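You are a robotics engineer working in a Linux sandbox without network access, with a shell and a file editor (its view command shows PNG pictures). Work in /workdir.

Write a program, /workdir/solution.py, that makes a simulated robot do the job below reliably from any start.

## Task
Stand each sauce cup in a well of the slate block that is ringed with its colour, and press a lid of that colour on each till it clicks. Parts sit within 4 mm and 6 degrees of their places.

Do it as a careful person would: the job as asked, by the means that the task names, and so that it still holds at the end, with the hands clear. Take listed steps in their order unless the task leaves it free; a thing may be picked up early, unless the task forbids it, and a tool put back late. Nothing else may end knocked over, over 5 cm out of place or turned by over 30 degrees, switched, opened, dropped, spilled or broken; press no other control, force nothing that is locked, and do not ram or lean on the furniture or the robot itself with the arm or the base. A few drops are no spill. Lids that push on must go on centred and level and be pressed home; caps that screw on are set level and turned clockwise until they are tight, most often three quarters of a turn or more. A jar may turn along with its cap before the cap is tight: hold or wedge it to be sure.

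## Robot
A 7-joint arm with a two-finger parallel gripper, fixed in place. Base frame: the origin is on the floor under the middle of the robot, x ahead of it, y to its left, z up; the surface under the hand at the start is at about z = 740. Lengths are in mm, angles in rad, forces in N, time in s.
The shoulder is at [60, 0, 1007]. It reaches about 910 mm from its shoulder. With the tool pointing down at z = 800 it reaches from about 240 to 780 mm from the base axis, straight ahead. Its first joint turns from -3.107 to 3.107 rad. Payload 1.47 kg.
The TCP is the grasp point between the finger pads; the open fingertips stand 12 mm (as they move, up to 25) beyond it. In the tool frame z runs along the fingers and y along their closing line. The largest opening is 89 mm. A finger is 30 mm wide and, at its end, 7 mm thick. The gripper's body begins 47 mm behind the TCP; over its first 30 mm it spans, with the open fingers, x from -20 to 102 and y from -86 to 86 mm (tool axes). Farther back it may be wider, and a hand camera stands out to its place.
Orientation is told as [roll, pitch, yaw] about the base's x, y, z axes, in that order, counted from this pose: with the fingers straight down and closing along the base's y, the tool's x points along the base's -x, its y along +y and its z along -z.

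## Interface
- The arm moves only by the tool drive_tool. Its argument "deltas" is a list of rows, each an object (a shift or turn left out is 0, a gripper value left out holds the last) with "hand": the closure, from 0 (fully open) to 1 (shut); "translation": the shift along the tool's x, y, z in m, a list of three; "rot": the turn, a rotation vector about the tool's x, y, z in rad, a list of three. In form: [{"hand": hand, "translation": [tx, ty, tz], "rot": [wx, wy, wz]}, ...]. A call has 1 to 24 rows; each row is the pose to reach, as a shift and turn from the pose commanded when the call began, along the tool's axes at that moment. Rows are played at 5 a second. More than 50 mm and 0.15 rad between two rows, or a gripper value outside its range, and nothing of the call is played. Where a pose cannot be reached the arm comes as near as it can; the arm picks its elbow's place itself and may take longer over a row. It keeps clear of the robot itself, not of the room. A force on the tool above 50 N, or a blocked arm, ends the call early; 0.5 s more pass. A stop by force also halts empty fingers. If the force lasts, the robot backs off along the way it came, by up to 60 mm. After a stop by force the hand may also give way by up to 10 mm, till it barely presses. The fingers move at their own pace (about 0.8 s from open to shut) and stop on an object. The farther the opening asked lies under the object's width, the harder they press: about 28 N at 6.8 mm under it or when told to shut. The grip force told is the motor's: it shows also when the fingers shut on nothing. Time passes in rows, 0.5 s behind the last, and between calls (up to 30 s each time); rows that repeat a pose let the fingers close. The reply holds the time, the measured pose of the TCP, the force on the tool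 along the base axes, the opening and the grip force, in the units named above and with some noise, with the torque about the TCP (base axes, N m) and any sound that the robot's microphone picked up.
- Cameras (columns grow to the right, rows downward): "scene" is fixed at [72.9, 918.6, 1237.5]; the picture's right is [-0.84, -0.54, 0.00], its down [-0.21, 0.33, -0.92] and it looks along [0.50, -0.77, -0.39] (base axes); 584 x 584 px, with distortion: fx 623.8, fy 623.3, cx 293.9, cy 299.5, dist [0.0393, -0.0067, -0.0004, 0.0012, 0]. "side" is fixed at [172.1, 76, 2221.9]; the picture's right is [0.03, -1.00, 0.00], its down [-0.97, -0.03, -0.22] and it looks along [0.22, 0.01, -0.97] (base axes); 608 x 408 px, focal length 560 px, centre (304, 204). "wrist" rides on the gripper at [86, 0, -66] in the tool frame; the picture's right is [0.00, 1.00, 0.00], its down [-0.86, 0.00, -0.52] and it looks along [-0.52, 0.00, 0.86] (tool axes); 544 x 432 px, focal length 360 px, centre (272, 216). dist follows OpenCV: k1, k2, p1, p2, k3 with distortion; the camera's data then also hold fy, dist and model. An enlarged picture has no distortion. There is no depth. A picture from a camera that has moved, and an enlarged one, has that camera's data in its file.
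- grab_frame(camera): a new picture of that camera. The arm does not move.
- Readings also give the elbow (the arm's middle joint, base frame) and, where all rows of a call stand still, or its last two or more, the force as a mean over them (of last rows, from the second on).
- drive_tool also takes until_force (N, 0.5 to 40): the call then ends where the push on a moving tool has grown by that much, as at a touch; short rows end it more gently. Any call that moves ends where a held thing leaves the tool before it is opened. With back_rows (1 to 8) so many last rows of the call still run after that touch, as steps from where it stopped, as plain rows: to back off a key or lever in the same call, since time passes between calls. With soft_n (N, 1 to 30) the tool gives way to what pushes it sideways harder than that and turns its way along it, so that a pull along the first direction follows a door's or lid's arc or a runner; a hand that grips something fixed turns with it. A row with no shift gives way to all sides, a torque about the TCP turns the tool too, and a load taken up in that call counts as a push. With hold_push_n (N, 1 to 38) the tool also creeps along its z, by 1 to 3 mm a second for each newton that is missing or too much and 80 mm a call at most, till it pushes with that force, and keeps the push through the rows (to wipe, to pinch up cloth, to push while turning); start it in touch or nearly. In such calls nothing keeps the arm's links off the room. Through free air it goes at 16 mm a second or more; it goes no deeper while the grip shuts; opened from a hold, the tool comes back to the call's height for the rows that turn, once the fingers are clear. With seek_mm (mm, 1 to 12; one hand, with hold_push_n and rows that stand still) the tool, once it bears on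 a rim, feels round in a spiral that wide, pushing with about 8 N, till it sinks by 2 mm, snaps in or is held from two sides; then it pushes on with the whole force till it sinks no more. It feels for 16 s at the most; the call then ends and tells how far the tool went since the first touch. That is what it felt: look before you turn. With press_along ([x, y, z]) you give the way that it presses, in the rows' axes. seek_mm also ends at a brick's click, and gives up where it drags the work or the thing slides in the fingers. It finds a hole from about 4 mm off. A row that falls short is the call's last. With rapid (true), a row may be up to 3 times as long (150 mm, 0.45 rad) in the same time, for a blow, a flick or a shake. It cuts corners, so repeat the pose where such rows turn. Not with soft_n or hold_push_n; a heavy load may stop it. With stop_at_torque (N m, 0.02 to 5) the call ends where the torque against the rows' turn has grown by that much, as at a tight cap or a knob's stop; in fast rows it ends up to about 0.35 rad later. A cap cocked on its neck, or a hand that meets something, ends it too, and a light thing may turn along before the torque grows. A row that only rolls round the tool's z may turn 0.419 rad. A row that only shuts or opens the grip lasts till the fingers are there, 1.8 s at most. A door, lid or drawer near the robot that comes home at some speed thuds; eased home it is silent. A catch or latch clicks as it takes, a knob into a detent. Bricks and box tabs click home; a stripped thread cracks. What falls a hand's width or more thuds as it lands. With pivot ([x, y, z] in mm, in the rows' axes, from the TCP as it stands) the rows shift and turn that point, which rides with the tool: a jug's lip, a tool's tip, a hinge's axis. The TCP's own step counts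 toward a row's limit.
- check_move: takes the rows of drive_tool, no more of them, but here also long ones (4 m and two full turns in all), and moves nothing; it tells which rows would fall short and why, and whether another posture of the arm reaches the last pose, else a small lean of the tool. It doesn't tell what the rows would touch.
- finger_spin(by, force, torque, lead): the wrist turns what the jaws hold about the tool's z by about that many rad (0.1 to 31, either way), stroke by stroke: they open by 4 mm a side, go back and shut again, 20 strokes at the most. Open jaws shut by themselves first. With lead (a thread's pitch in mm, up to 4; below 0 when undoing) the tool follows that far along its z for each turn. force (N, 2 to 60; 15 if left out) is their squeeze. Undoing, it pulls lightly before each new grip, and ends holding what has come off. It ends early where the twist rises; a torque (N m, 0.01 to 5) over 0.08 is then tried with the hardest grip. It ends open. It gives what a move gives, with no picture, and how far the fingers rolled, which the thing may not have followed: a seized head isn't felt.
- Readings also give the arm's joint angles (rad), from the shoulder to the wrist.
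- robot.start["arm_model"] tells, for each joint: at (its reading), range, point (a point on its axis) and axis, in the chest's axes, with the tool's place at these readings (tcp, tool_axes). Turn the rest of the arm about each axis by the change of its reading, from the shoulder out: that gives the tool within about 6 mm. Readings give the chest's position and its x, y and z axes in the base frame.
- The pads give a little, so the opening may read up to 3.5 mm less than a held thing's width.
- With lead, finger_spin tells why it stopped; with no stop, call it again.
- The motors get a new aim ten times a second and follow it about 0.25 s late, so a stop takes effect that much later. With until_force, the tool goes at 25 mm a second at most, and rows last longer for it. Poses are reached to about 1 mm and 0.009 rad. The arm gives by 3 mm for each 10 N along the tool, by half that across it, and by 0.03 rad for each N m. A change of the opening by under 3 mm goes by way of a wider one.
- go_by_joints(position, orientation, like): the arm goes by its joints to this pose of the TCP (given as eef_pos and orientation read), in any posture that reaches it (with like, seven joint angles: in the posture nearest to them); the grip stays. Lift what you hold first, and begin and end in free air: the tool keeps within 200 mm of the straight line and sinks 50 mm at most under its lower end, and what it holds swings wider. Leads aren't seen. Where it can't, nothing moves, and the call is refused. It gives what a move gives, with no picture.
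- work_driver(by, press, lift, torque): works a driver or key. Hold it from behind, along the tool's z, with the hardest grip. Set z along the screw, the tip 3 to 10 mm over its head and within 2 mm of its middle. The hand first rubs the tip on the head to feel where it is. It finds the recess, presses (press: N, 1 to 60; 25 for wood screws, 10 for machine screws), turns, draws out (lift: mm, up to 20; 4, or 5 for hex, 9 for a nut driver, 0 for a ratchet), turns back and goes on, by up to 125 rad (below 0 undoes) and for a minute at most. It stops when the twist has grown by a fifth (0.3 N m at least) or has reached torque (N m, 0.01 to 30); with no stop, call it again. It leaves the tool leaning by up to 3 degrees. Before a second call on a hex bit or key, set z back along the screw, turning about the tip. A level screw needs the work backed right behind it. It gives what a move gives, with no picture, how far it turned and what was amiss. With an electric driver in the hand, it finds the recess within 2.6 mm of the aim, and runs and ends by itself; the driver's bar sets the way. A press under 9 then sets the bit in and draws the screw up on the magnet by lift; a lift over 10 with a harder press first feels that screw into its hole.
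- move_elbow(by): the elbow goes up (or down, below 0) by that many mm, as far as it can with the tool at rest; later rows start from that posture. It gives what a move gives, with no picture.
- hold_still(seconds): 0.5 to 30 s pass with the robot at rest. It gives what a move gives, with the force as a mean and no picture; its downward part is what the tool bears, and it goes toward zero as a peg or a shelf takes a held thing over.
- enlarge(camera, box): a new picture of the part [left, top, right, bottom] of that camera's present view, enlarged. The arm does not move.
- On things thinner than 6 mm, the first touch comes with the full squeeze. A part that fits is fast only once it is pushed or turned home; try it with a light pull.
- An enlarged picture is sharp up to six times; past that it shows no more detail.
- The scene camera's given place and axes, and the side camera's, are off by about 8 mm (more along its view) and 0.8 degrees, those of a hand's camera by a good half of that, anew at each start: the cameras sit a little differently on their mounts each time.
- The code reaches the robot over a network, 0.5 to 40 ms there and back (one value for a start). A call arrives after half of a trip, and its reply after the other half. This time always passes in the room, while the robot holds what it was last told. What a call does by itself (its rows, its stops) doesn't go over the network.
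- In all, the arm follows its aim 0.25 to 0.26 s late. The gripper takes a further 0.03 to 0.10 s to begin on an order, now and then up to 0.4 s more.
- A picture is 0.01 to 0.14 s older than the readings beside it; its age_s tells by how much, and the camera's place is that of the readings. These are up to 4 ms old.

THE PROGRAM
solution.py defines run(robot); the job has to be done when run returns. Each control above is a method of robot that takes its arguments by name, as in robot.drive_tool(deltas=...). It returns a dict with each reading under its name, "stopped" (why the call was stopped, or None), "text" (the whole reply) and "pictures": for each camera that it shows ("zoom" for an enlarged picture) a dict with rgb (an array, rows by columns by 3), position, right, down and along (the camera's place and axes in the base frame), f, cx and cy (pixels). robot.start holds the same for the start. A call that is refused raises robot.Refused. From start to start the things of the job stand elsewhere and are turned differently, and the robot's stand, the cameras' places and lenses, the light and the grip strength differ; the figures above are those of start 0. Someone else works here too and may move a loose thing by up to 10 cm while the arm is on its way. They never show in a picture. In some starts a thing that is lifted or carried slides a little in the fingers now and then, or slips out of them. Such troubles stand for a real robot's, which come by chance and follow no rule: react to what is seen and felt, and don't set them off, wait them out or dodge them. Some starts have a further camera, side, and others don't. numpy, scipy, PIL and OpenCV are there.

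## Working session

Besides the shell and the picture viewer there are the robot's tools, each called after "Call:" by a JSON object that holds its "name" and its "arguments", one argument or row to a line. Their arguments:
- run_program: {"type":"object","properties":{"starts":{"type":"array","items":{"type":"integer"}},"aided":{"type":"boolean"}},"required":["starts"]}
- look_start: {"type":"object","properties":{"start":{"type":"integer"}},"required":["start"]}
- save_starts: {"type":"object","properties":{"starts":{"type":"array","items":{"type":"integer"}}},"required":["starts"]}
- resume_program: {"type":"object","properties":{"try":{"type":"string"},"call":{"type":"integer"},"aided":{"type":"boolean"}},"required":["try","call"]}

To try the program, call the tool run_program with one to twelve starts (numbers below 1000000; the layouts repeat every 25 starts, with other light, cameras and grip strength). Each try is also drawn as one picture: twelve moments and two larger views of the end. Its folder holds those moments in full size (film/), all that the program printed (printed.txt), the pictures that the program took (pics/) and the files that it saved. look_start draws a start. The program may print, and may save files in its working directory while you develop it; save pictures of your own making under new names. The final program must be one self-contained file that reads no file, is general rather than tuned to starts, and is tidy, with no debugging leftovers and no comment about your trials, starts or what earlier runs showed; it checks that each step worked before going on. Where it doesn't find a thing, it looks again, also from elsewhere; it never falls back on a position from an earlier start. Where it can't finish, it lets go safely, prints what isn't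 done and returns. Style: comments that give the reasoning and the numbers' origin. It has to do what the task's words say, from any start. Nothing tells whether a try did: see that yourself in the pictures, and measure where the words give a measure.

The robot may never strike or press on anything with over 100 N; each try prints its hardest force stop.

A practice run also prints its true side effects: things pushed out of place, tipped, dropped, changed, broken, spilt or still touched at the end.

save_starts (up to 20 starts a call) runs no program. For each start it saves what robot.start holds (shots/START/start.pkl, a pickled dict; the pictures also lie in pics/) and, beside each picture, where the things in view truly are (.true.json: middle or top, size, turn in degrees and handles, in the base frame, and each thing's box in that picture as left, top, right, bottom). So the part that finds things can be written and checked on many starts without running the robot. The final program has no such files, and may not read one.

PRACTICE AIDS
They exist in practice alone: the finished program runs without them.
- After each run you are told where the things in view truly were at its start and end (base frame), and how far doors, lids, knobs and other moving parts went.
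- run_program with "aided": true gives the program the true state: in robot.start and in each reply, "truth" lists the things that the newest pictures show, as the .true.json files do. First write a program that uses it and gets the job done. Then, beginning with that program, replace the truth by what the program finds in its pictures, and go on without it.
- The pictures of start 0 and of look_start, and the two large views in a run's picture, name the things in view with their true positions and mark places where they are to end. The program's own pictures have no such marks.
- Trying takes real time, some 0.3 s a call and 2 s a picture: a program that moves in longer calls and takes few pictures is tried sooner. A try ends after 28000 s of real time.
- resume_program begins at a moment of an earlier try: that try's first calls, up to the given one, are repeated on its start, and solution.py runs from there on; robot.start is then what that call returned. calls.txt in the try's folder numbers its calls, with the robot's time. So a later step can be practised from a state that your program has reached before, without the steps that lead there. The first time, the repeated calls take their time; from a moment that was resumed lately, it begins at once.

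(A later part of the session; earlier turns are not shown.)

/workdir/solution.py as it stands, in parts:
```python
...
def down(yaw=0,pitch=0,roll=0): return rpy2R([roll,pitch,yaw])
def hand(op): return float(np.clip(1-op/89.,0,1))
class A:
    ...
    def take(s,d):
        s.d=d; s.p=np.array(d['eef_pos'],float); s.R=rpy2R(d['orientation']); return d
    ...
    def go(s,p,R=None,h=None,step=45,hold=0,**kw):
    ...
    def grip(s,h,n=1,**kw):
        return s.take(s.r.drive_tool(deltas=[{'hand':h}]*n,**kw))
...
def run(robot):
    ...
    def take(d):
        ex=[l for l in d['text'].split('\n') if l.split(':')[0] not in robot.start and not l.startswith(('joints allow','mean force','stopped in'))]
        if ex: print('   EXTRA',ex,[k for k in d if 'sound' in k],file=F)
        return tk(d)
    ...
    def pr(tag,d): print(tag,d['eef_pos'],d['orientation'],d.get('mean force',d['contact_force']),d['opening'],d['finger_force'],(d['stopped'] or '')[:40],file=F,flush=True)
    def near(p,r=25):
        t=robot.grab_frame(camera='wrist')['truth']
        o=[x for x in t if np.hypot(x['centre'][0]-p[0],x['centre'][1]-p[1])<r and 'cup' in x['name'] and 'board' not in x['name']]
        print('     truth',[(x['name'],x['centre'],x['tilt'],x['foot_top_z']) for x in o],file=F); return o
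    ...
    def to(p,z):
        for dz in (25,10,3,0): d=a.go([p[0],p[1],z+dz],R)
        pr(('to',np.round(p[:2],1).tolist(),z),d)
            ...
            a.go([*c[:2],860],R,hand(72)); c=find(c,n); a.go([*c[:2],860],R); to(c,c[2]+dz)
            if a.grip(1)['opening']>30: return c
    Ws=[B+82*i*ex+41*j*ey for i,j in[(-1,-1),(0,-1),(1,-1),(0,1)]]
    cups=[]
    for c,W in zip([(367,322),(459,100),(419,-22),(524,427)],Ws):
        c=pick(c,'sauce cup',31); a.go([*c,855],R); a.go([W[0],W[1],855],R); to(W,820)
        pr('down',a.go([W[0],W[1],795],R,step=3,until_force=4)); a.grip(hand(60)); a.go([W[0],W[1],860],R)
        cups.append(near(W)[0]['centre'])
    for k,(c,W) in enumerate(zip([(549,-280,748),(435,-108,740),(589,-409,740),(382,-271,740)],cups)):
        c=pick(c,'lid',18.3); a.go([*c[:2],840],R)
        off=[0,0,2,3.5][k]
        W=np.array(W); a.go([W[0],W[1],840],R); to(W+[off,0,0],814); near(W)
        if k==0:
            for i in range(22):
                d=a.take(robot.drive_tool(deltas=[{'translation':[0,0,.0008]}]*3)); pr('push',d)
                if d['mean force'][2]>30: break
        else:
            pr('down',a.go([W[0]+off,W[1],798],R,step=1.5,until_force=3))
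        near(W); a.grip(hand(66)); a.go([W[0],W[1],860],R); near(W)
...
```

Call:
{"name": "run_program", "arguments": {
  "starts": [19],
  "aided": true
}}

```text
start 19: the program crashed; ended at 11 s after 8 calls; force stops 0; side effects: sauce cup is still touched; picture: runs/007_start19/film.png
truly, at the start (base frame, mm): slate sauce block middle [606.0, 15.0, 754.0], turned -91.0 degrees; tartar sauce cup middle [524.0, 427.0, 758.0], turned -173.0 degrees; hot sauce cup middle [367.0, 322.0, 758.0], turned 34.0 degrees; tartar sauce cup middle [419.0, -22.0, 758.0], turned -158.0 degrees; mustard sauce cup middle [459.0, 100.0, 758.0], turned 63.0 degrees; tartar sauce cup middle [727.0, 352.0, 766.0], turned -158.0 degrees; hot sauce cup middle [652.0, 214.0, 766.0], turned 78.0 degrees; cream cup lid middle [549.0, -280.0, 753.0], turned -124.0 degrees; red cup lid middle [435.0, -108.0, 745.0], turned -11.0 degrees; cream cup lid middle [827.0, -262.0, 745.0], turned -21.0 degrees; yellow cup lid middle [382.0, -271.0, 745.0], turned -79.0 degrees; cream cup lid middle [677.0, -196.0, 753.0], turned 88.0 degrees; red cup lid middle [589.0, -409.0, 745.0], turned -106.0 degrees; blue lid board middle [610.0, -260.0, 744.0], turned -90.0 degrees
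truly, at the end (base frame, mm): slate sauce block middle [606.0, 15.0, 754.0], turned -91.0 degrees; tartar sauce cup middle [524.0, 427.0, 758.0], turned -173.0 degrees; hot sauce cup middle [367.0, 323.0, 758.0], turned 34.0 degrees; tartar sauce cup middle [419.0, -22.0, 758.0], turned -158.0 degrees; mustard sauce cup middle [459.0, 100.0, 758.0], turned 63.0 degrees; tartar sauce cup middle [727.0, 352.0, 766.0], turned -158.0 degrees; hot sauce cup middle [652.0, 214.0, 766.0], turned 78.0 degrees; cream cup lid middle [549.0, -280.0, 753.0], turned -124.0 degrees; red cup lid middle [435.0, -108.0, 745.0], turned -11.0 degrees; cream cup lid middle [827.0, -262.0, 745.0], turned -21.0 degrees; yellow cup lid middle [382.0, -271.0, 745.0], turned -79.0 degrees; cream cup lid middle [677.0, -196.0, 753.0], turned 88.0 degrees; red cup lid middle [589.0, -409.0, 745.0], turned -106.0 degrees; brown cup board middle [610.0, 270.0, 744.0], turned -90.0 degrees
Traceback (most recent call last):
  File "solution.py", line 59, in run
    c=pick(c,'sauce cup',31); a.go([*c,855],R); a.go([W[0],W[1],855],R); to(W,820)
                              ~~~~^^^^^^^^^^^^
  File "solution.py", line 21, in go
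    n=int(max(1,np.ceil(np.linalg.norm(p-s.p)/step),np.ceil(np.linalg.norm(w)/0.14)))
                                       ~^~~~
ValueError: operands could not be broadcast together with shapes (4,) (3,)
```

```bash
cd /workdir; cat runs/007_start19/log.txt | tr -d "'," | sed -E 's/\[[-0-9. ]* 2\.[0-9]*\] \[/[/; s/stopped in row.*/STOP/' | tail -n +20
```

```text
(no output)
```

```bash
cd /workdir; sed -i 's/\[\*c,855\]/[*c[:2],855]/' solution.py
```

```text
(no output)
```

Call:
{"name": "run_program", "arguments": {
  "starts": [19],
  "aided": true
}}

```text
start 19: the program crashed; ended at 73 s after 72 calls; force stops 0; side effects: none; picture: runs/008_start19/film.png
truly, at the start (base frame, mm): slate sauce block middle [606.0, 15.0, 754.0], turned -91.0 degrees; tartar sauce cup middle [524.0, 427.0, 758.0], turned -173.0 degrees; hot sauce cup middle [367.0, 322.0, 758.0], turned 34.0 degrees; tartar sauce cup middle [419.0, -22.0, 758.0], turned -158.0 degrees; mustard sauce cup middle [459.0, 100.0, 758.0], turned 63.0 degrees; tartar sauce cup middle [727.0, 352.0, 766.0], turned -158.0 degrees; hot sauce cup middle [652.0, 214.0, 766.0], turned 78.0 degrees; cream cup lid middle [549.0, -280.0, 753.0], turned -124.0 degrees; red cup lid middle [435.0, -108.0, 745.0], turned -11.0 degrees; cream cup lid middle [827.0, -262.0, 745.0], turned -21.0 degrees; yellow cup lid middle [382.0, -271.0, 745.0], turned -79.0 degrees; cream cup lid middle [677.0, -196.0, 753.0], turned 88.0 degrees; red cup lid middle [589.0, -409.0, 745.0], turned -106.0 degrees; blue lid board middle [610.0, -260.0, 744.0], turned -90.0 degrees
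truly, at the end (base frame, mm): slate sauce block middle [606.0, 15.0, 754.0], turned -91.0 degrees; tartar sauce cup middle [549.0, 342.0, 766.0], turned -172.0 degrees; hot sauce cup middle [566.0, 98.0, 770.0], turned 33.0 degrees; tartar sauce cup middle [564.0, -66.0, 770.0], turned -154.0 degrees; mustard sauce cup middle [567.0, 16.0, 770.0], turned 63.0 degrees; tartar sauce cup middle [727.0, 352.0, 766.0], turned -158.0 degrees; hot sauce cup middle [652.0, 214.0, 766.0], turned 78.0 degrees; cream cup lid middle [549.0, -280.0, 753.0], turned -124.0 degrees; red cup lid middle [435.0, -108.0, 745.0], turned -11.0 degrees; cream cup lid middle [827.0, -262.0, 745.0], turned -21.0 degrees; yellow cup lid middle [382.0, -271.0, 745.0], turned -79.0 degrees; cream cup lid middle [677.0, -196.0, 753.0], turned 88.0 degrees; red cup lid middle [589.0, -409.0, 745.0], turned -106.0 degrees; sauce cup leaflet middle [858.0, 46.0, 873.0], turned -91.0 degrees; brown cup board middle [610.0, 270.0, 744.0], turned -90.0 degrees; blue lid board middle [610.0, -260.0, 744.0], turned -90.0 degrees
Traceback (most recent call last):
  File "solution.py", line 61, in run
    cups.append(near(W)[0]['centre'])
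                ~~~~~~~^^^
IndexError: list index out of range
```

```bash
cd /workdir; cat runs/008_start19/log.txt | tr -d "'," | sed -E 's/\[[-0-9. ]* 2\.[0-9]*\] \[/[/; s/stopped in row.*/STOP/' | tail -n +20
```

```text
     truth []
```

```bash
cd /workdir; cat runs/008_start19/log.txt | tr -d "'," | sed -E 's/\[[-0-9. ]* 2\.[0-9]*\] \[/[/; s/stopped in row.*/STOP/' | tail -n 6; cat runs/008_start19/calls.txt | tail -20 | tr '\n' ';'
```

```text
     truth [(tartar sauce cup [564.0 -66.0 770.0] 0 [752.0 788.0])]
find (524 427) [524.0 427.0 758.0]
(to [524.0 427.0] 789.0) [523.6 427.6 789.0] [-0.3 0.0 -0.1] 72.0 0.0 
(to [647.0 14.3] 820) [646.6 13.8 820.4] [-0.1 -0.5 -0.1] 0.0 22.7 
down [648.2 15.6 795.1] [-0.2 0.4 0.3] 0.0 23.0 
     truth []
53 52.5 s drive_tool;54 52.5 s grab_frame;55 55.2 s drive_tool;56 55.2 s grab_frame;57 55.9 s drive_tool;58 56.9 s drive_tool;59 57.6 s drive_tool;60 58.3 s drive_tool;61 59.0 s drive_tool;62 60.6 s drive_tool;63 61.5 s drive_tool;64 63.5 s drive_tool;65 65.6 s drive_tool;66 66.4 s drive_tool;67 67.9 s drive_tool;68 68.6 s drive_tool;69 70.9 s drive_tool;70 72.2 s drive_tool;71 73.2 s drive_tool;72 73.2 s grab_frame;
```

```bash
cd /workdir; python3 - <<'E'
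s=open('solution.py').read()
i=s.index("    cups=[]"); j=s.index("    for k,(c,W)")
s=s[:i]+"    R=down(2.3); cups=[[566,98,770],[567,16,770],[564,-66,770]]\n"+s[j:]
s=s.replace("[0,0,2,3.5]","[0,0,3]")
open('solution.py','w').write(s)
E
```

```text
(no output)
```

Call:
{"name": "resume_program", "arguments": {
  "try": "008_start19",
  "call": 53,
  "aided": true
}}

```text
start 19: the program ran to its end; ended at 191 s after 141 calls; force stops 0; side effects: none; picture: runs/009_start19/film.png
truly, at the start (base frame, mm): slate sauce block middle [606.0, 15.0, 754.0], turned -91.0 degrees; tartar sauce cup middle [524.0, 427.0, 758.0], turned -173.0 degrees; hot sauce cup middle [367.0, 322.0, 758.0], turned 34.0 degrees; tartar sauce cup middle [419.0, -22.0, 758.0], turned -158.0 degrees; mustard sauce cup middle [459.0, 100.0, 758.0], turned 63.0 degrees; tartar sauce cup middle [727.0, 352.0, 766.0], turned -158.0 degrees; hot sauce cup middle [652.0, 214.0, 766.0], turned 78.0 degrees; cream cup lid middle [549.0, -280.0, 753.0], turned -124.0 degrees; red cup lid middle [435.0, -108.0, 745.0], turned -11.0 degrees; cream cup lid middle [827.0, -262.0, 745.0], turned -21.0 degrees; yellow cup lid middle [382.0, -271.0, 745.0], turned -79.0 degrees; cream cup lid middle [677.0, -196.0, 753.0], turned 88.0 degrees; red cup lid middle [589.0, -409.0, 745.0], turned -106.0 degrees; blue lid board middle [610.0, -260.0, 744.0], turned -90.0 degrees
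truly, at the end (base frame, mm): slate sauce block middle [606.0, 15.0, 754.0], turned -91.0 degrees; tartar sauce cup middle [524.0, 427.0, 758.0], turned -173.0 degrees; hot sauce cup middle [569.0, 99.0, 770.0], turned 33.0 degrees; tartar sauce cup middle [564.0, -66.0, 770.0], turned -153.0 degrees; mustard sauce cup middle [566.0, 16.0, 770.0], turned 60.0 degrees; tartar sauce cup middle [727.0, 352.0, 766.0], turned -158.0 degrees; hot sauce cup middle [652.0, 214.0, 766.0], turned 78.0 degrees; cream cup lid middle [569.0, 98.0, 787.0], turned -125.0 degrees; red cup lid middle [567.0, 15.0, 790.0], turned -13.0 degrees; cream cup lid middle [827.0, -262.0, 745.0], turned -21.0 degrees; yellow cup lid middle [382.0, -271.0, 745.0], turned -79.0 degrees; cream cup lid middle [677.0, -196.0, 753.0], turned 88.0 degrees; red cup lid middle [563.0, -66.0, 787.0], turned -106.0 degrees; blue lid board middle [610.0, -260.0, 744.0], turned -90.0 degrees; sauce cup leaflet middle [858.0, 46.0, 873.0], turned -91.0 degrees; brown cup board middle [610.0, 270.0, 744.0], turned -90.0 degrees
```

```bash
cd /workdir; cat runs/009*/log.txt | tr -d "'," | sed -E 's/\[[-0-9. ]* 2\.[0-9]*\] \[/[/; s/stopped in row.*/STOP/'
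```

```text
find (549 -280 748) [549.0 -280.0 753.0]
(to [549.0 -280.0] 771.3) [548.2 -280.1 771.3] [0.1 -0.4 0.7] 71.9 0.0 
(to [566 98] 814) [567.1 97.9 813.3] [0.0 0.0 -0.2] 55.3 27.8 
     truth [(hot sauce cup [566.0 98.0 770.0] 0 [752.0 788.0]) (cream cup lid [567.0 98.0 794.0] 1 [789.0 799.0])]
push [566.9 97.8 813.3] [0.2 0.1 -0.02] 55.3 28.0 
push [566.8 98.0 812.3] [0.14 0.14 -0.34] 55.3 27.9 
push [566.4 98.7 812.1] [-0.15 -0.89 1.59] 55.3 27.6 
push [567.1 98.8 812.0] [-0.4 -0.63 2.91] 55.3 28.1 
push [567.1 98.9 812.0] [-0.06 -0.35 2.39] 55.3 28.3 
push [567.2 98.9 811.9] [-0.87 -0.82 4.19] 55.3 28.1 
push [567.4 98.9 811.5] [-1.05 -1.05 5.64] 55.3 28.0 
push [567.1 98.5 810.3] [-1.03 -0.79 5.79] 55.3 28.0 
push [567.2 98.6 808.1] [-0.3 -0.66 4.7] 55.3 27.5 
push [567.1 98.7 807.7] [0.62 -0.35 3.65] 55.3 27.8 
push [567.5 98.1 806.6] [0.58 -0.49 3.86] 55.3 27.9 
push [567.4 98.0 806.6] [0.86 -0.01 4.3] 55.3 27.7 
push [567.2 98.4 806.1] [0.05 0.02 4.8] 55.3 28.2 
push [567.1 98.7 805.9] [-1.48 0.74 7.16] 55.3 27.9 
push [567.3 98.7 805.8] [-1.83 0.2 7.64] 55.3 27.9 
push [567.4 98.7 805.7] [-1.08 -0.31 7.05] 55.3 27.8 
push [567.8 98.9 805.8] [-1.92 -0.39 9.01] 55.3 27.5 
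push [567.8 98.9 805.7] [-2.26 0.36 10.55] 55.3 28.1 
push [568.0 98.8 805.7] [-1.47 0.29 10.13] 55.3 28.1 
push [568.1 98.9 805.6] [-1.85 -0.21 12.36] 55.3 27.6 
push [568.4 99.0 805.3] [-2.57 -0.92 13.84] 55.3 27.8 
push [568.9 98.9 804.9] [-3.47 -0.28 15.5] 55.3 27.6 
     truth [(hot sauce cup [568.0 99.0 770.0] 0 [752.0 788.0]) (cream cup lid [569.0 98.0 786.0] 0 [782.0 791.0])]
     truth [(hot sauce cup [568.0 99.0 770.0] 0 [752.0 788.0]) (cream cup lid [569.0 98.0 787.0] 0 [782.0 791.0])]
(to [566 98] 825) [565.8 98.2 825.2] [-0.8 0.3 0.0] 0.0 22.9 
down [566.2 99.1 815.9] [-0.5 0.1 0.5] 0.0 22.1 STOP
push [566.0 98.4 815.7] [0.06 0.41 2.25] 0.0 22.2 
push [566.1 98.4 815.6] [-0.54 0.39 4.6] 0.0 21.5 
push [566.4 98.5 815.5] [-2.23 -0.29 7.96] 0.0 22.1 
push [566.5 98.5 815.5] [-0.86 0.14 7.39] 0.0 21.8 
push [566.7 98.5 815.5] [-1.64 0.28 9.0] 0.0 21.9 
push [566.9 98.7 815.3] [-2.45 -0.61 12.64] 0.0 21.8 
push [567.1 98.8 815.3] [-4.22 0.0 14.83] 0.0 21.8 
push [567.2 98.9 815.2] [-5.41 -0.26 17.05] 0.0 22.0 
push [567.1 98.9 815.2] [-5.88 -0.23 18.3] 0.0 22.1 
push [567.2 98.9 815.1] [-5.74 0.07 19.99] 0.0 22.4 
push [567.2 99.0 815.0] [-7.71 -0.43 23.79] 0.0 22.2 
push [567.4 99.2 815.2] [-8.82 -0.23 25.73] 0.0 22.5 
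     truth [(hot sauce cup [569.0 99.0 770.0] 0 [752.0 788.0]) (cream cup lid [569.0 98.0 787.0] 0 [782.0 791.0])]
find (435 -108 740) [435.0 -108.0 745.0]
(to [435.0 -108.0] 763.3) [435.1 -107.9 763.7] [0.5 -0.5 0.0] 71.7 0.0 
(to [567 16] 814) [567.7 15.8 814.4] [1.0 1.1 -0.6] 55.8 27.4 
     truth [(mustard sauce cup [567.0 16.0 770.0] 0 [752.0 788.0]) (red cup lid [568.0 15.0 796.0] 0 [791.0 801.0])]
down [567.7 15.7 810.5] [0.4 0.6 -0.3] 55.8 27.5 STOP
     truth [(mustard sauce cup [567.0 16.0 770.0] 0 [752.0 788.0]) (red cup lid [568.0 15.0 792.0] 4 [784.0 799.0])]
     truth [(mustard sauce cup [567.0 16.0 770.0] 0 [752.0 788.0]) (red cup lid [568.0 15.0 790.0] 7 [780.0 799.0])]
(to [567 16] 825) [567.2 16.3 824.9] [0.5 0.3 0.9] 0.0 22.5 
down [566.2 17.3 821.1] [-0.9 0.2 1.4] 0.0 22.9 STOP
push [566.9 16.8 821.0] [-0.21 0.75 2.02] 0.0 22.0 
push [567.0 16.8 820.9] [-1.21 0.83 4.29] 0.0 21.7 
push [567.1 16.7 820.9] [-0.84 0.5 3.9] 0.0 22.5 
push [567.5 16.5 820.5] [-2.77 0.34 8.01] 0.0 21.0 
push [567.5 16.4 820.4] [-2.26 0.84 9.37] 0.0 21.9 
push [567.6 16.4 820.3] [-2.97 1.11 11.56] 0.0 21.7 
push [567.7 16.4 820.2] [-4.1 0.84 13.41] 0.0 21.7 
push [567.8 16.6 820.1] [-4.42 -0.2 15.04] 0.0 22.3 
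push [568.0 16.7 820.1] [-4.51 -0.15 17.17] 0.0 22.2 
push [568.3 17.5 819.7] [-6.64 -0.31 20.21] 0.0 21.9 
push [568.5 17.7 819.7] [-6.2 -0.33 20.57] 0.0 21.8 
push [569.0 17.7 820.1] [-7.3 0.82 23.95] 0.0 21.7 
     truth [(mustard sauce cup [566.0 16.0 770.0] 0 [752.0 788.0]) (red cup lid [567.0 15.0 790.0] 7 [780.0 799.0])]
find (589 -409 740) [589.0 -409.0 745.0]
(to [589.0 -409.0] 763.3) [589.5 -408.7 763.0] [0.1 0.5 -0.4] 71.3 0.0 
(to [567 -66] 814) [566.1 -65.4 813.7] [-0.6 0.0 0.3] 56.3 27.7 
     truth [(tartar sauce cup [564.0 -66.0 770.0] 0 [752.0 788.0]) (red cup lid [566.0 -65.0 794.0] 0 [789.0 799.0])]
down [566.8 -66.2 812.2] [-0.7 0.0 0.0] 56.3 27.7 STOP
     truth [(tartar sauce cup [564.0 -66.0 770.0] 0 [752.0 788.0]) (red cup lid [567.0 -66.0 793.0] 0 [788.0 798.0])]
     truth [(tartar sauce cup [564.0 -66.0 770.0] 0 [752.0 788.0]) (red cup lid [567.0 -67.0 790.0] 9 [781.0 800.0])]
(to [564 -66] 825) [563.4 -66.6 824.7] [-0.6 1.0 0.8] 0.0 22.7 
down [563.9 -66.0 821.5] [0.0 -0.7 -0.2] 0.0 23.2 STOP
push [563.8 -66.3 821.1] [0.01 -0.06 1.03] 0.0 22.7 
push [563.9 -66.2 820.9] [-0.33 -0.3 2.28] 0.0 23.0 
push [564.0 -66.2 820.7] [-0.6 0.12 4.17] 0.0 22.9 
push [564.1 -65.8 820.6] [-0.35 -0.32 5.66] 0.0 22.3 
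push [564.9 -65.6 820.2] [-1.99 -0.44 7.81] 0.0 22.6 
push [565.4 -65.5 820.1] [-1.96 0.57 10.36] 0.0 22.3 
push [565.5 -65.6 820.1] [-1.42 0.4 10.79] 0.0 22.1 
push [565.8 -65.6 820.0] [-1.27 0.02 12.45] 0.0 22.6 
push [566.0 -65.8 820.0] [-1.59 0.51 13.5] 0.0 22.2 
push [566.5 -65.7 819.9] [-2.28 0.93 16.94] 0.0 21.9 
push [566.7 -65.8 819.8] [-2.04 1.27 18.91] 0.0 22.0 
push [567.4 -65.8 819.8] [-2.35 1.3 20.26] 0.0 21.7 
     truth [(tartar sauce cup [564.0 -66.0 770.0] 0 [752.0 788.0]) (red cup lid [563.0 -66.0 787.0] 0 [782.0 791.0])]
```

```bash
cd /workdir; python3 - <<'E'
s=open('solution.py').read()
i=s.index("        off=[0,0,3]")
s=s[:i]+'''        W=np.array(W,float); a.go([W[0],W[1],840],R)
        for off in [[0],[5,4,3,2.5,2,1.5,1,0],[3.5]][k]:
            o=near(W); W=np.array([x for x in o if 'sauce' in x['name']][0]['centre'],float)
            to(W+[0,off,0],816); near(W)
            if k<2: d=a.go(a.p-[0,0,20],R,step=2,until_force=20)
            else: d=a.take(robot.drive_tool(deltas=[{}]*10,hold_push_n=20,seek_mm=5))
            pr('down',d)
            if d['eef_pos'][2]<807.5 or k==2:
                print(d['text'],file=F); break
            near(W); a.go(a.p+[0,0,20],R)
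        near(W)
        d=a.take(robot.drive_tool(deltas=[{}]*8,hold_push_n=36)); pr('hold',d); near(W)
        if k==0:
            pr('pull',a.take(robot.drive_tool(deltas=[{'translation':[0,0,-.003*i]} for i in range(1,9)]))); near(W)
            pr('back',a.go(a.p-[0,0,20],R,step=2,until_force=10))
        a.grip(hand(66)); a.go([W[0],W[1],860],R); near(W)
    print(list(robot.start),file=F)
'''
open('solution.py','w').write(s)
E
```

```text
(no output)
```

Call:
{"name": "resume_program", "arguments": {
  "try": "008_start19",
  "call": 53,
  "aided": true
}}

```text
start 19: the program ran to its end; ended at 136 s after 81 calls; force stops 0; side effects: none; picture: runs/010_start19/film.png
truly, at the start (base frame, mm): slate sauce block middle [606.0, 15.0, 754.0], turned -91.0 degrees; tartar sauce cup middle [524.0, 427.0, 758.0], turned -173.0 degrees; hot sauce cup middle [367.0, 322.0, 758.0], turned 34.0 degrees; tartar sauce cup middle [419.0, -22.0, 758.0], turned -158.0 degrees; mustard sauce cup middle [459.0, 100.0, 758.0], turned 63.0 degrees; tartar sauce cup middle [727.0, 352.0, 766.0], turned -158.0 degrees; hot sauce cup middle [652.0, 214.0, 766.0], turned 78.0 degrees; cream cup lid middle [549.0, -280.0, 753.0], turned -124.0 degrees; red cup lid middle [435.0, -108.0, 745.0], turned -11.0 degrees; cream cup lid middle [827.0, -262.0, 745.0], turned -21.0 degrees; yellow cup lid middle [382.0, -271.0, 745.0], turned -79.0 degrees; cream cup lid middle [677.0, -196.0, 753.0], turned 88.0 degrees; red cup lid middle [589.0, -409.0, 745.0], turned -106.0 degrees; blue lid board middle [610.0, -260.0, 744.0], turned -90.0 degrees
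truly, at the end (base frame, mm): slate sauce block middle [606.0, 15.0, 754.0], turned -91.0 degrees; tartar sauce cup middle [524.0, 427.0, 758.0], turned -173.0 degrees; hot sauce cup middle [566.0, 100.0, 770.0], turned 31.0 degrees; tartar sauce cup middle [565.0, -66.0, 770.0], turned -151.0 degrees; mustard sauce cup middle [567.0, 16.0, 770.0], turned 63.0 degrees; tartar sauce cup middle [727.0, 352.0, 766.0], turned -158.0 degrees; hot sauce cup middle [652.0, 214.0, 766.0], turned 78.0 degrees; cream cup lid middle [566.0, 100.0, 787.0], turned -126.0 degrees; red cup lid middle [568.0, 20.0, 790.0], turned -9.0 degrees; cream cup lid middle [827.0, -262.0, 745.0], turned -21.0 degrees; yellow cup lid middle [382.0, -271.0, 745.0], turned -79.0 degrees; cream cup lid middle [677.0, -196.0, 753.0], turned 88.0 degrees; red cup lid middle [566.0, -66.0, 787.0], turned -106.0 degrees; blue lid board middle [610.0, -260.0, 744.0], turned -90.0 degrees; sauce cup leaflet middle [858.0, 46.0, 873.0], turned -91.0 degrees; brown cup board middle [610.0, 270.0, 744.0], turned -90.0 degrees
```

```bash
cd /workdir; cat runs/010*/log.txt | tr -d "'," | sed -E 's/\[[-0-9. ]* 2\.[0-9]*\] \[/[/; s/\.0\b//g' | grep -v -E '^(chest|elbow|joint|ft_|orien|t:|contact|opening|finger|eef)'
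```

```text
find (549 -280 748) [549 -280 753]
(to [549 -280] 771.3) [548.3 -279.8 771.8] [0.3 0.5 0] 71.9 0.1 
     truth [(hot sauce cup [566 98 770] 0 [752 788]) (cream cup lid [567 97 818] 0 [813 823])]
(to [566 98] 816) [566.7 98.1 815.4] [0.5 0 -0.1] 55.7 27.7 
     truth [(hot sauce cup [566 98 770] 0 [752 788]) (cream cup lid [567 98 796] 0 [791 801])]
down [568.1 99.2 804.9] [-5.1 -1.5 15.3] 55.7 27.7 
     truth [(hot sauce cup [567 98 770] 0 [752 788]) (cream cup lid [568 99 786] 0 [782 791])]
hold [570.7 99.1 789.9] [-8.14 -2.59 27.63] 55.1 27.3 
     truth [(hot sauce cup [569 100 770] 0 [752 788]) (cream cup lid [570 100 787] 0 [782 791])]
pull [566.3 98.9 793.7] [0.1 0.1 0.1] 55.1 27 
     truth [(hot sauce cup [565 99 770] 0 [752 788]) (cream cup lid [565 100 790] 1 [785 795])]
back [567.5 99.3 790.4] [-0.6 0.2 0.2] 55.1 26.7 stopped in row 6: the force on the tool 
     truth [(hot sauce cup [566 100 770] 0 [752 788]) (cream cup lid [566 100 787] 0 [782 791])]
find (435 -108 740) [435 -108 745]
(to [435 -108] 763.3) [434.6 -108.2 762.8] [-0.3 0.2 0.2] 71.8 0.1 
     truth [(mustard sauce cup [567 16 770] 0 [752 788]) (red cup lid [569 15 824] 0 [819 829])]
(to [567 21] 816) [566.9 20.9 815.7] [-1.4 -1.4 -0.3] 56 28 
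     truth [(mustard sauce cup [567 16 770] 0 [752 788]) (red cup lid [567 20 798] 0 [793 803])]
down [568.5 19.8 809.6] [-0.3 -0.8 0.4] 56 28 stopped in row 10: the force on the tool
     truth [(mustard sauce cup [567 16 770] 0 [752 788]) (red cup lid [569 20 792] 2 [787 798])]
     truth [(mustard sauce cup [567 16 770] 0 [752 788]) (red cup lid [567 21 812] 2 [806 817])]
(to [567 20] 816) [566.9 19.5 815.3] [0.4 0.5 0.3] 56 27.8 
     truth [(mustard sauce cup [567 16 770] 0 [752 788]) (red cup lid [567 19 798] 1 [792 804])]
down [568.2 20.1 803.4] [-4.1 -0.3 13.1] 56.3 27.5 
     truth [(mustard sauce cup [567 16 770] 0 [752 788]) (red cup lid [568 20 790] 10 [780 800])]
hold [569.7 18.4 790] [-9.73 -1.46 27.96] 55.9 27.1 
     truth [(mustard sauce cup [567 16 770] 0 [752 788]) (red cup lid [569 20 790] 10 [780 800])]
     truth [(mustard sauce cup [567 16 770] 0 [752 788]) (red cup lid [568 20 790] 10 [780 800])]
find (589 -409 740) [589 -409 745]
(to [589 -409] 763.3) [589.5 -408.8 763.4] [0.4 0.6 0.7] 72.5 0 
     truth [(tartar sauce cup [564 -66 770] 0 [752 788]) (red cup lid [564 -66 822] 1 [816 827])]
(to [564 -62.5] 816) [564 -63.2 816.1] [0.3 -0.4 -0.3] 56.2 27.2 
     truth [(tartar sauce cup [564 -66 770] 0 [752 788]) (red cup lid [564 -63 798] 0 [793 803])]
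   EXTRA [the tool went since the first touch: [-2.6 -3.4 -20.3]] []
down [561.7 -66.7 790.5] [-0.51 0.08 9.17] 55.8 27.2 stopped in row 10: it sank and bears aga
mean force: [-0.51 0.08 9.17]
the tool went since the first touch: [-2.6 -3.4 -20.3]
stopped in row 10: it sank and bears again or is held from two sides; the commanded pose is now the measured one
     truth [(tartar sauce cup [562 -67 770] 0 [752 788]) (red cup lid [562 -67 787] 0 [782 792])]
hold [564.9 -67 790] [-12.23 1.09 29.58] 55.8 26.4 
     truth [(tartar sauce cup [563 -67 770] 0 [752 788]) (red cup lid [564 -67 787] 0 [782 791])]
     truth [(tartar sauce cup [565 -66 770] 0 [752 788]) (red cup lid [566 -66 787] 0 [782 791])]
[stopped text t eef_pos orientation contact_force ft_torque opening finger_force joint angles elbow "joints allow a turn about the tools z of" chest position chest axes truth pictures arm_model]
```

```bash
cd /workdir; python3 - <<'E'
s=open('solution.py').read()
s=s.replace("[(549,-280,748),(435,-108,740),(589,-409,740),(382,-271,740)]","[(435,-108,740),(382,-271,740),(549,-280,748)]")
i=s.index("        for off in")
s=s[:i]+'''        to(W,816); near(W)
        pr('down',a.go(a.p-[0,0,17],R,step=2,until_force=[14,8,8][k])); near(W)
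        if k>0:
            a.grip(hand(66)); a.go([W[0],W[1],840],R); a.grip(1); to(W,825)
            if k==1:
                pr('down',a.go([W[0],W[1],805],R,step=1.5,until_force=2))
                for i in range(14):
                    d=a.take(robot.drive_tool(deltas=[{'translation':[0,0,.002]}]*3)); pr('push',d)
                    if d['mean force'][2]>40: break
            else:
                pr('down',a.go([W[0],W[1],790],R,step=1.5,until_force=38))
            near(W); a.go([W[0],W[1],860],R); a.grip(hand(66)); to(W,805); a.grip(1)
        pr('pull',a.take(robot.drive_tool(deltas=[{'translation':[0,0,-.002*i]} for i in range(1,7)]))); near(W)
        pr('back',a.go(a.p-[0,0,20],R,step=2,until_force=6))
        a.grip(hand(66)); a.go([W[0],W[1],860],R); near(W)
'''
open('solution.py','w').write(s)
E
```

```text
(no output)
```

Call:
{"name": "resume_program", "arguments": {
  "try": "008_start19",
  "call": 53,
  "aided": true
}}

```text
start 19: the program ran to its end; ended at 164 s after 113 calls; force stops 0; side effects: none; picture: runs/011_start19/film.png
truly, at the start (base frame, mm): slate sauce block middle [606.0, 15.0, 754.0], turned -91.0 degrees; tartar sauce cup middle [524.0, 427.0, 758.0], turned -173.0 degrees; hot sauce cup middle [367.0, 322.0, 758.0], turned 34.0 degrees; tartar sauce cup middle [419.0, -22.0, 758.0], turned -158.0 degrees; mustard sauce cup middle [459.0, 100.0, 758.0], turned 63.0 degrees; tartar sauce cup middle [727.0, 352.0, 766.0], turned -158.0 degrees; hot sauce cup middle [652.0, 214.0, 766.0], turned 78.0 degrees; cream cup lid middle [549.0, -280.0, 753.0], turned -124.0 degrees; red cup lid middle [435.0, -108.0, 745.0], turned -11.0 degrees; cream cup lid middle [827.0, -262.0, 745.0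], turned -21.0 degrees; yellow cup lid middle [382.0, -271.0, 745.0], turned -79.0 degrees; cream cup lid middle [677.0, -196.0, 753.0], turned 88.0 degrees; red cup lid middle [589.0, -409.0, 745.0], turned -106.0 degrees; blue lid board middle [610.0, -260.0, 744.0], turned -90.0 degrees
truly, at the end (base frame, mm): slate sauce block middle [606.0, 15.0, 754.0], turned -91.0 degrees; tartar sauce cup middle [524.0, 427.0, 758.0], turned -173.0 degrees; hot sauce cup middle [568.0, 98.0, 770.0], turned 34.0 degrees; tartar sauce cup middle [564.0, -68.0, 770.0], turned -154.0 degrees; mustard sauce cup middle [566.0, 17.0, 770.0], turned 63.0 degrees; tartar sauce cup middle [727.0, 352.0, 766.0], turned -158.0 degrees; hot sauce cup middle [652.0, 214.0, 766.0], turned 78.0 degrees; cream cup lid middle [564.0, -68.0, 787.0], turned -124.0 degrees; red cup lid middle [568.0, 98.0, 787.0], turned -11.0 degrees; cream cup lid middle [827.0, -262.0, 745.0], turned -21.0 degrees; yellow cup lid middle [566.0, 17.0, 787.0], turned -79.0 degrees; cream cup lid middle [677.0, -196.0, 753.0], turned 88.0 degrees; red cup lid middle [589.0, -409.0, 745.0], turned -106.0 degrees; blue lid board middle [610.0, -260.0, 744.0], turned -90.0 degrees; sauce cup leaflet middle [858.0, 46.0, 873.0], turned -91.0 degrees; brown cup board middle [610.0, 270.0, 744.0], turned -90.0 degrees
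```

```bash
cd /workdir; cat runs/011*/log.txt | tr -d "'," | sed -E 's/\[[-0-9. ]* 2\.[0-9]*\] \[/[/; s/\.0\b//g; s/ (sauce )?cup//g' | grep -v -E '^(find|\(to)'
```

```text
     truth [(hot [566 98 770] 0 [752 788]) (red lid [567 96 797] 0 [792 802])]
   EXTRA [heard: snap] []
down [567.8 98.6 805] [-2.7 -0.3 11.2] 56.1 27.3 
     truth [(hot [568 98 770] 0 [752 788]) (red lid [568 98 787] 0 [782 792])]
pull [566.3 98.6 810.1] [-0.2 -0.1 -1.2] 56.1 27.5 
     truth [(hot [567 98 775] 0 [757 793]) (red lid [567 98 792] 0 [787 797])]
back [567.2 98.6 805.1] [-0.3 -0.1 0.7] 56.1 27.9 stopped in row 6: the force on the tool 
     truth [(hot [568 98 770] 0 [752 788]) (red lid [568 98 787] 0 [782 792])]
     truth [(mustard [567 16 770] 0 [752 788]) (yellow lid [566 17 798] 0 [793 803])]
down [568.3 16 806.7] [-0.4 -0.1 1.7] 56.2 27.1 stopped in row 8: the force on the tool 
     truth [(mustard [567 17 770] 0 [752 788]) (yellow lid [568 17 788] 0 [783 793])]
down [567.4 16.1 817.2] [-0.5 0.2 0.4] 0.3 22.3 stopped in row 8: the force on the tool 
push [567.8 16.1 817] [-0.89 0.01 3.35] 0.3 22.2 
push [567.9 16 816.9] [-1.5 0.64 6.61] 0.3 22.1 
push [568 16 816.5] [-3.91 -0.32 10.79] 0.3 21.8 
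   EXTRA [heard: snap] []
push [567.9 16.2 815.5] [-5.68 0.22 13.28] 0.3 22.2 
push [568 16.2 815.4] [-6.39 0.35 16.76] 0.3 21.8 
push [568 16.2 815.3] [-8.76 0.17 20.47] 0.3 22.1 
push [568.1 16.2 815.3] [-9.61 0.09 22.32] 0.3 21.7 
push [568.2 16.2 815.2] [-11.66 0.07 26.41] 0.3 22.6 
push [568.3 16.3 815.2] [-13.64 -0.06 30.25] 0.3 21.9 
push [568.3 16.3 815.1] [-15.53 0.06 34.74] 0.3 22 
push [568.4 16.4 815.1] [-17.35 -0.71 38.27] 0.3 22.1 
push [568.6 16.4 815] [-19.95 -0.45 42] 0.3 22 
     truth [(mustard [568 17 770] 1 [751 788]) (yellow lid [568 17 787] 1 [781 792])]
pull [568.2 15.8 817.5] [-0.1 0.1 -0.7] 56.5 27.9 
     truth [(mustard [567 17 782] 0 [764 800]) (yellow lid [567 17 799] 0 [794 803])]
back [567.6 16 806] [0.1 -0.8 0.5] 56.5 27.5 stopped in row 8: the force on the tool 
     truth [(mustard [566 17 770] 0 [752 788]) (yellow lid [566 17 787] 0 [782 792])]
     truth [(tartar [564 -66 770] 0 [752 788]) (cream lid [564 -66 798] 1 [793 803])]
   EXTRA [heard: snap] []
down [564.4 -66.1 805] [-0.6 0.1 0.2] 55.7 28.2 stopped in row 9: the force on the tool 
     truth [(tartar [564 -66 770] 0 [752 788]) (cream lid [564 -66 787] 0 [782 792])]
down [565.9 -65.3 816.1] [-1.2 0.7 2.7] 0.3 22.1 stopped in row 22: the force on the tool
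     truth [(tartar [566 -66 770] 0 [752 788]) (cream lid [566 -66 787] 0 [782 792])]
pull [563.2 -67.4 817] [0.2 0.2 -1.3] 55.8 27.7 
     truth [(tartar [564 -69 782] 0 [764 800]) (cream lid [564 -69 799] 0 [794 803])]
back [563.3 -66.6 805.5] [-0.5 0.2 1.2] 55.8 28.1 stopped in row 8: the force on the tool 
     truth [(tartar [564 -68 770] 0 [752 788]) (cream lid [564 -68 787] 0 [782 792])]
```

```bash
cd /workdir
cat > dev/col.py <<'E'
import pickle,numpy as np,cv2
out=[]
for s in [1,4,6,7,10,12,15,16,20,21]:
    p=pickle.load(open(f'shots/{s}/start.pkl','rb'))['pictures']['wrist']
    I=cv2.GaussianBlur(p['rgb'].astype(np.float32),(0,0),.8); L=np.log(I+6)
    a=L[...,0]-L[...,1]; b=L[...,2]-L[...,1]
    m=(I.max(2)>50)&(b<-.08)
    H,ea,eb=np.histogram2d(a[m],b[m],bins=100,range=[[-1,1],[-1,1]]); H=cv2.GaussianBlur(H,(0,0),1.5); i,j=np.unravel_index(H.argmax(),H.shape)
    a0,b0=ea[i]+.01,eb[j]+.01; w=np.hypot(a-a0,b-b0)<.05
    print(s,round(a0,2),round(b0,2),np.median(I[w],0).round())
    V=np.dstack([128+(a-a0)*400,128+0*a,128+(b-b0)*400]).clip(0,255).astype(np.uint8)
    out.append(cv2.resize(np.vstack([p['rgb'],V]),None,fx=.7,fy=.7,interpolation=cv2.INTER_AREA))
cv2.imwrite('dev/m.png',np.vstack([np.hstack(out[:5]),np.hstack(out[5:])])[...,::-1])
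E
python3 dev/col.py
```

```text
1 0.31 -0.39 [219. 159. 106.]
4 0.27 -0.43 [171. 128.  83.]
6 0.19 -0.31 [117.  96.  67.]
7 0.25 -0.37 [135. 104.  70.]
10 0.21 -0.33 [139. 112.  78.]
12 0.03 -0.23 [112. 108.  84.]
15 0.21 -0.35 [123.  98.  68.]
16 0.19 -0.33 [121.  99.  69.]
20 0.21 -0.31 [123.  98.  70.]
21 0.17 -0.29 [144. 120.  89.]
```

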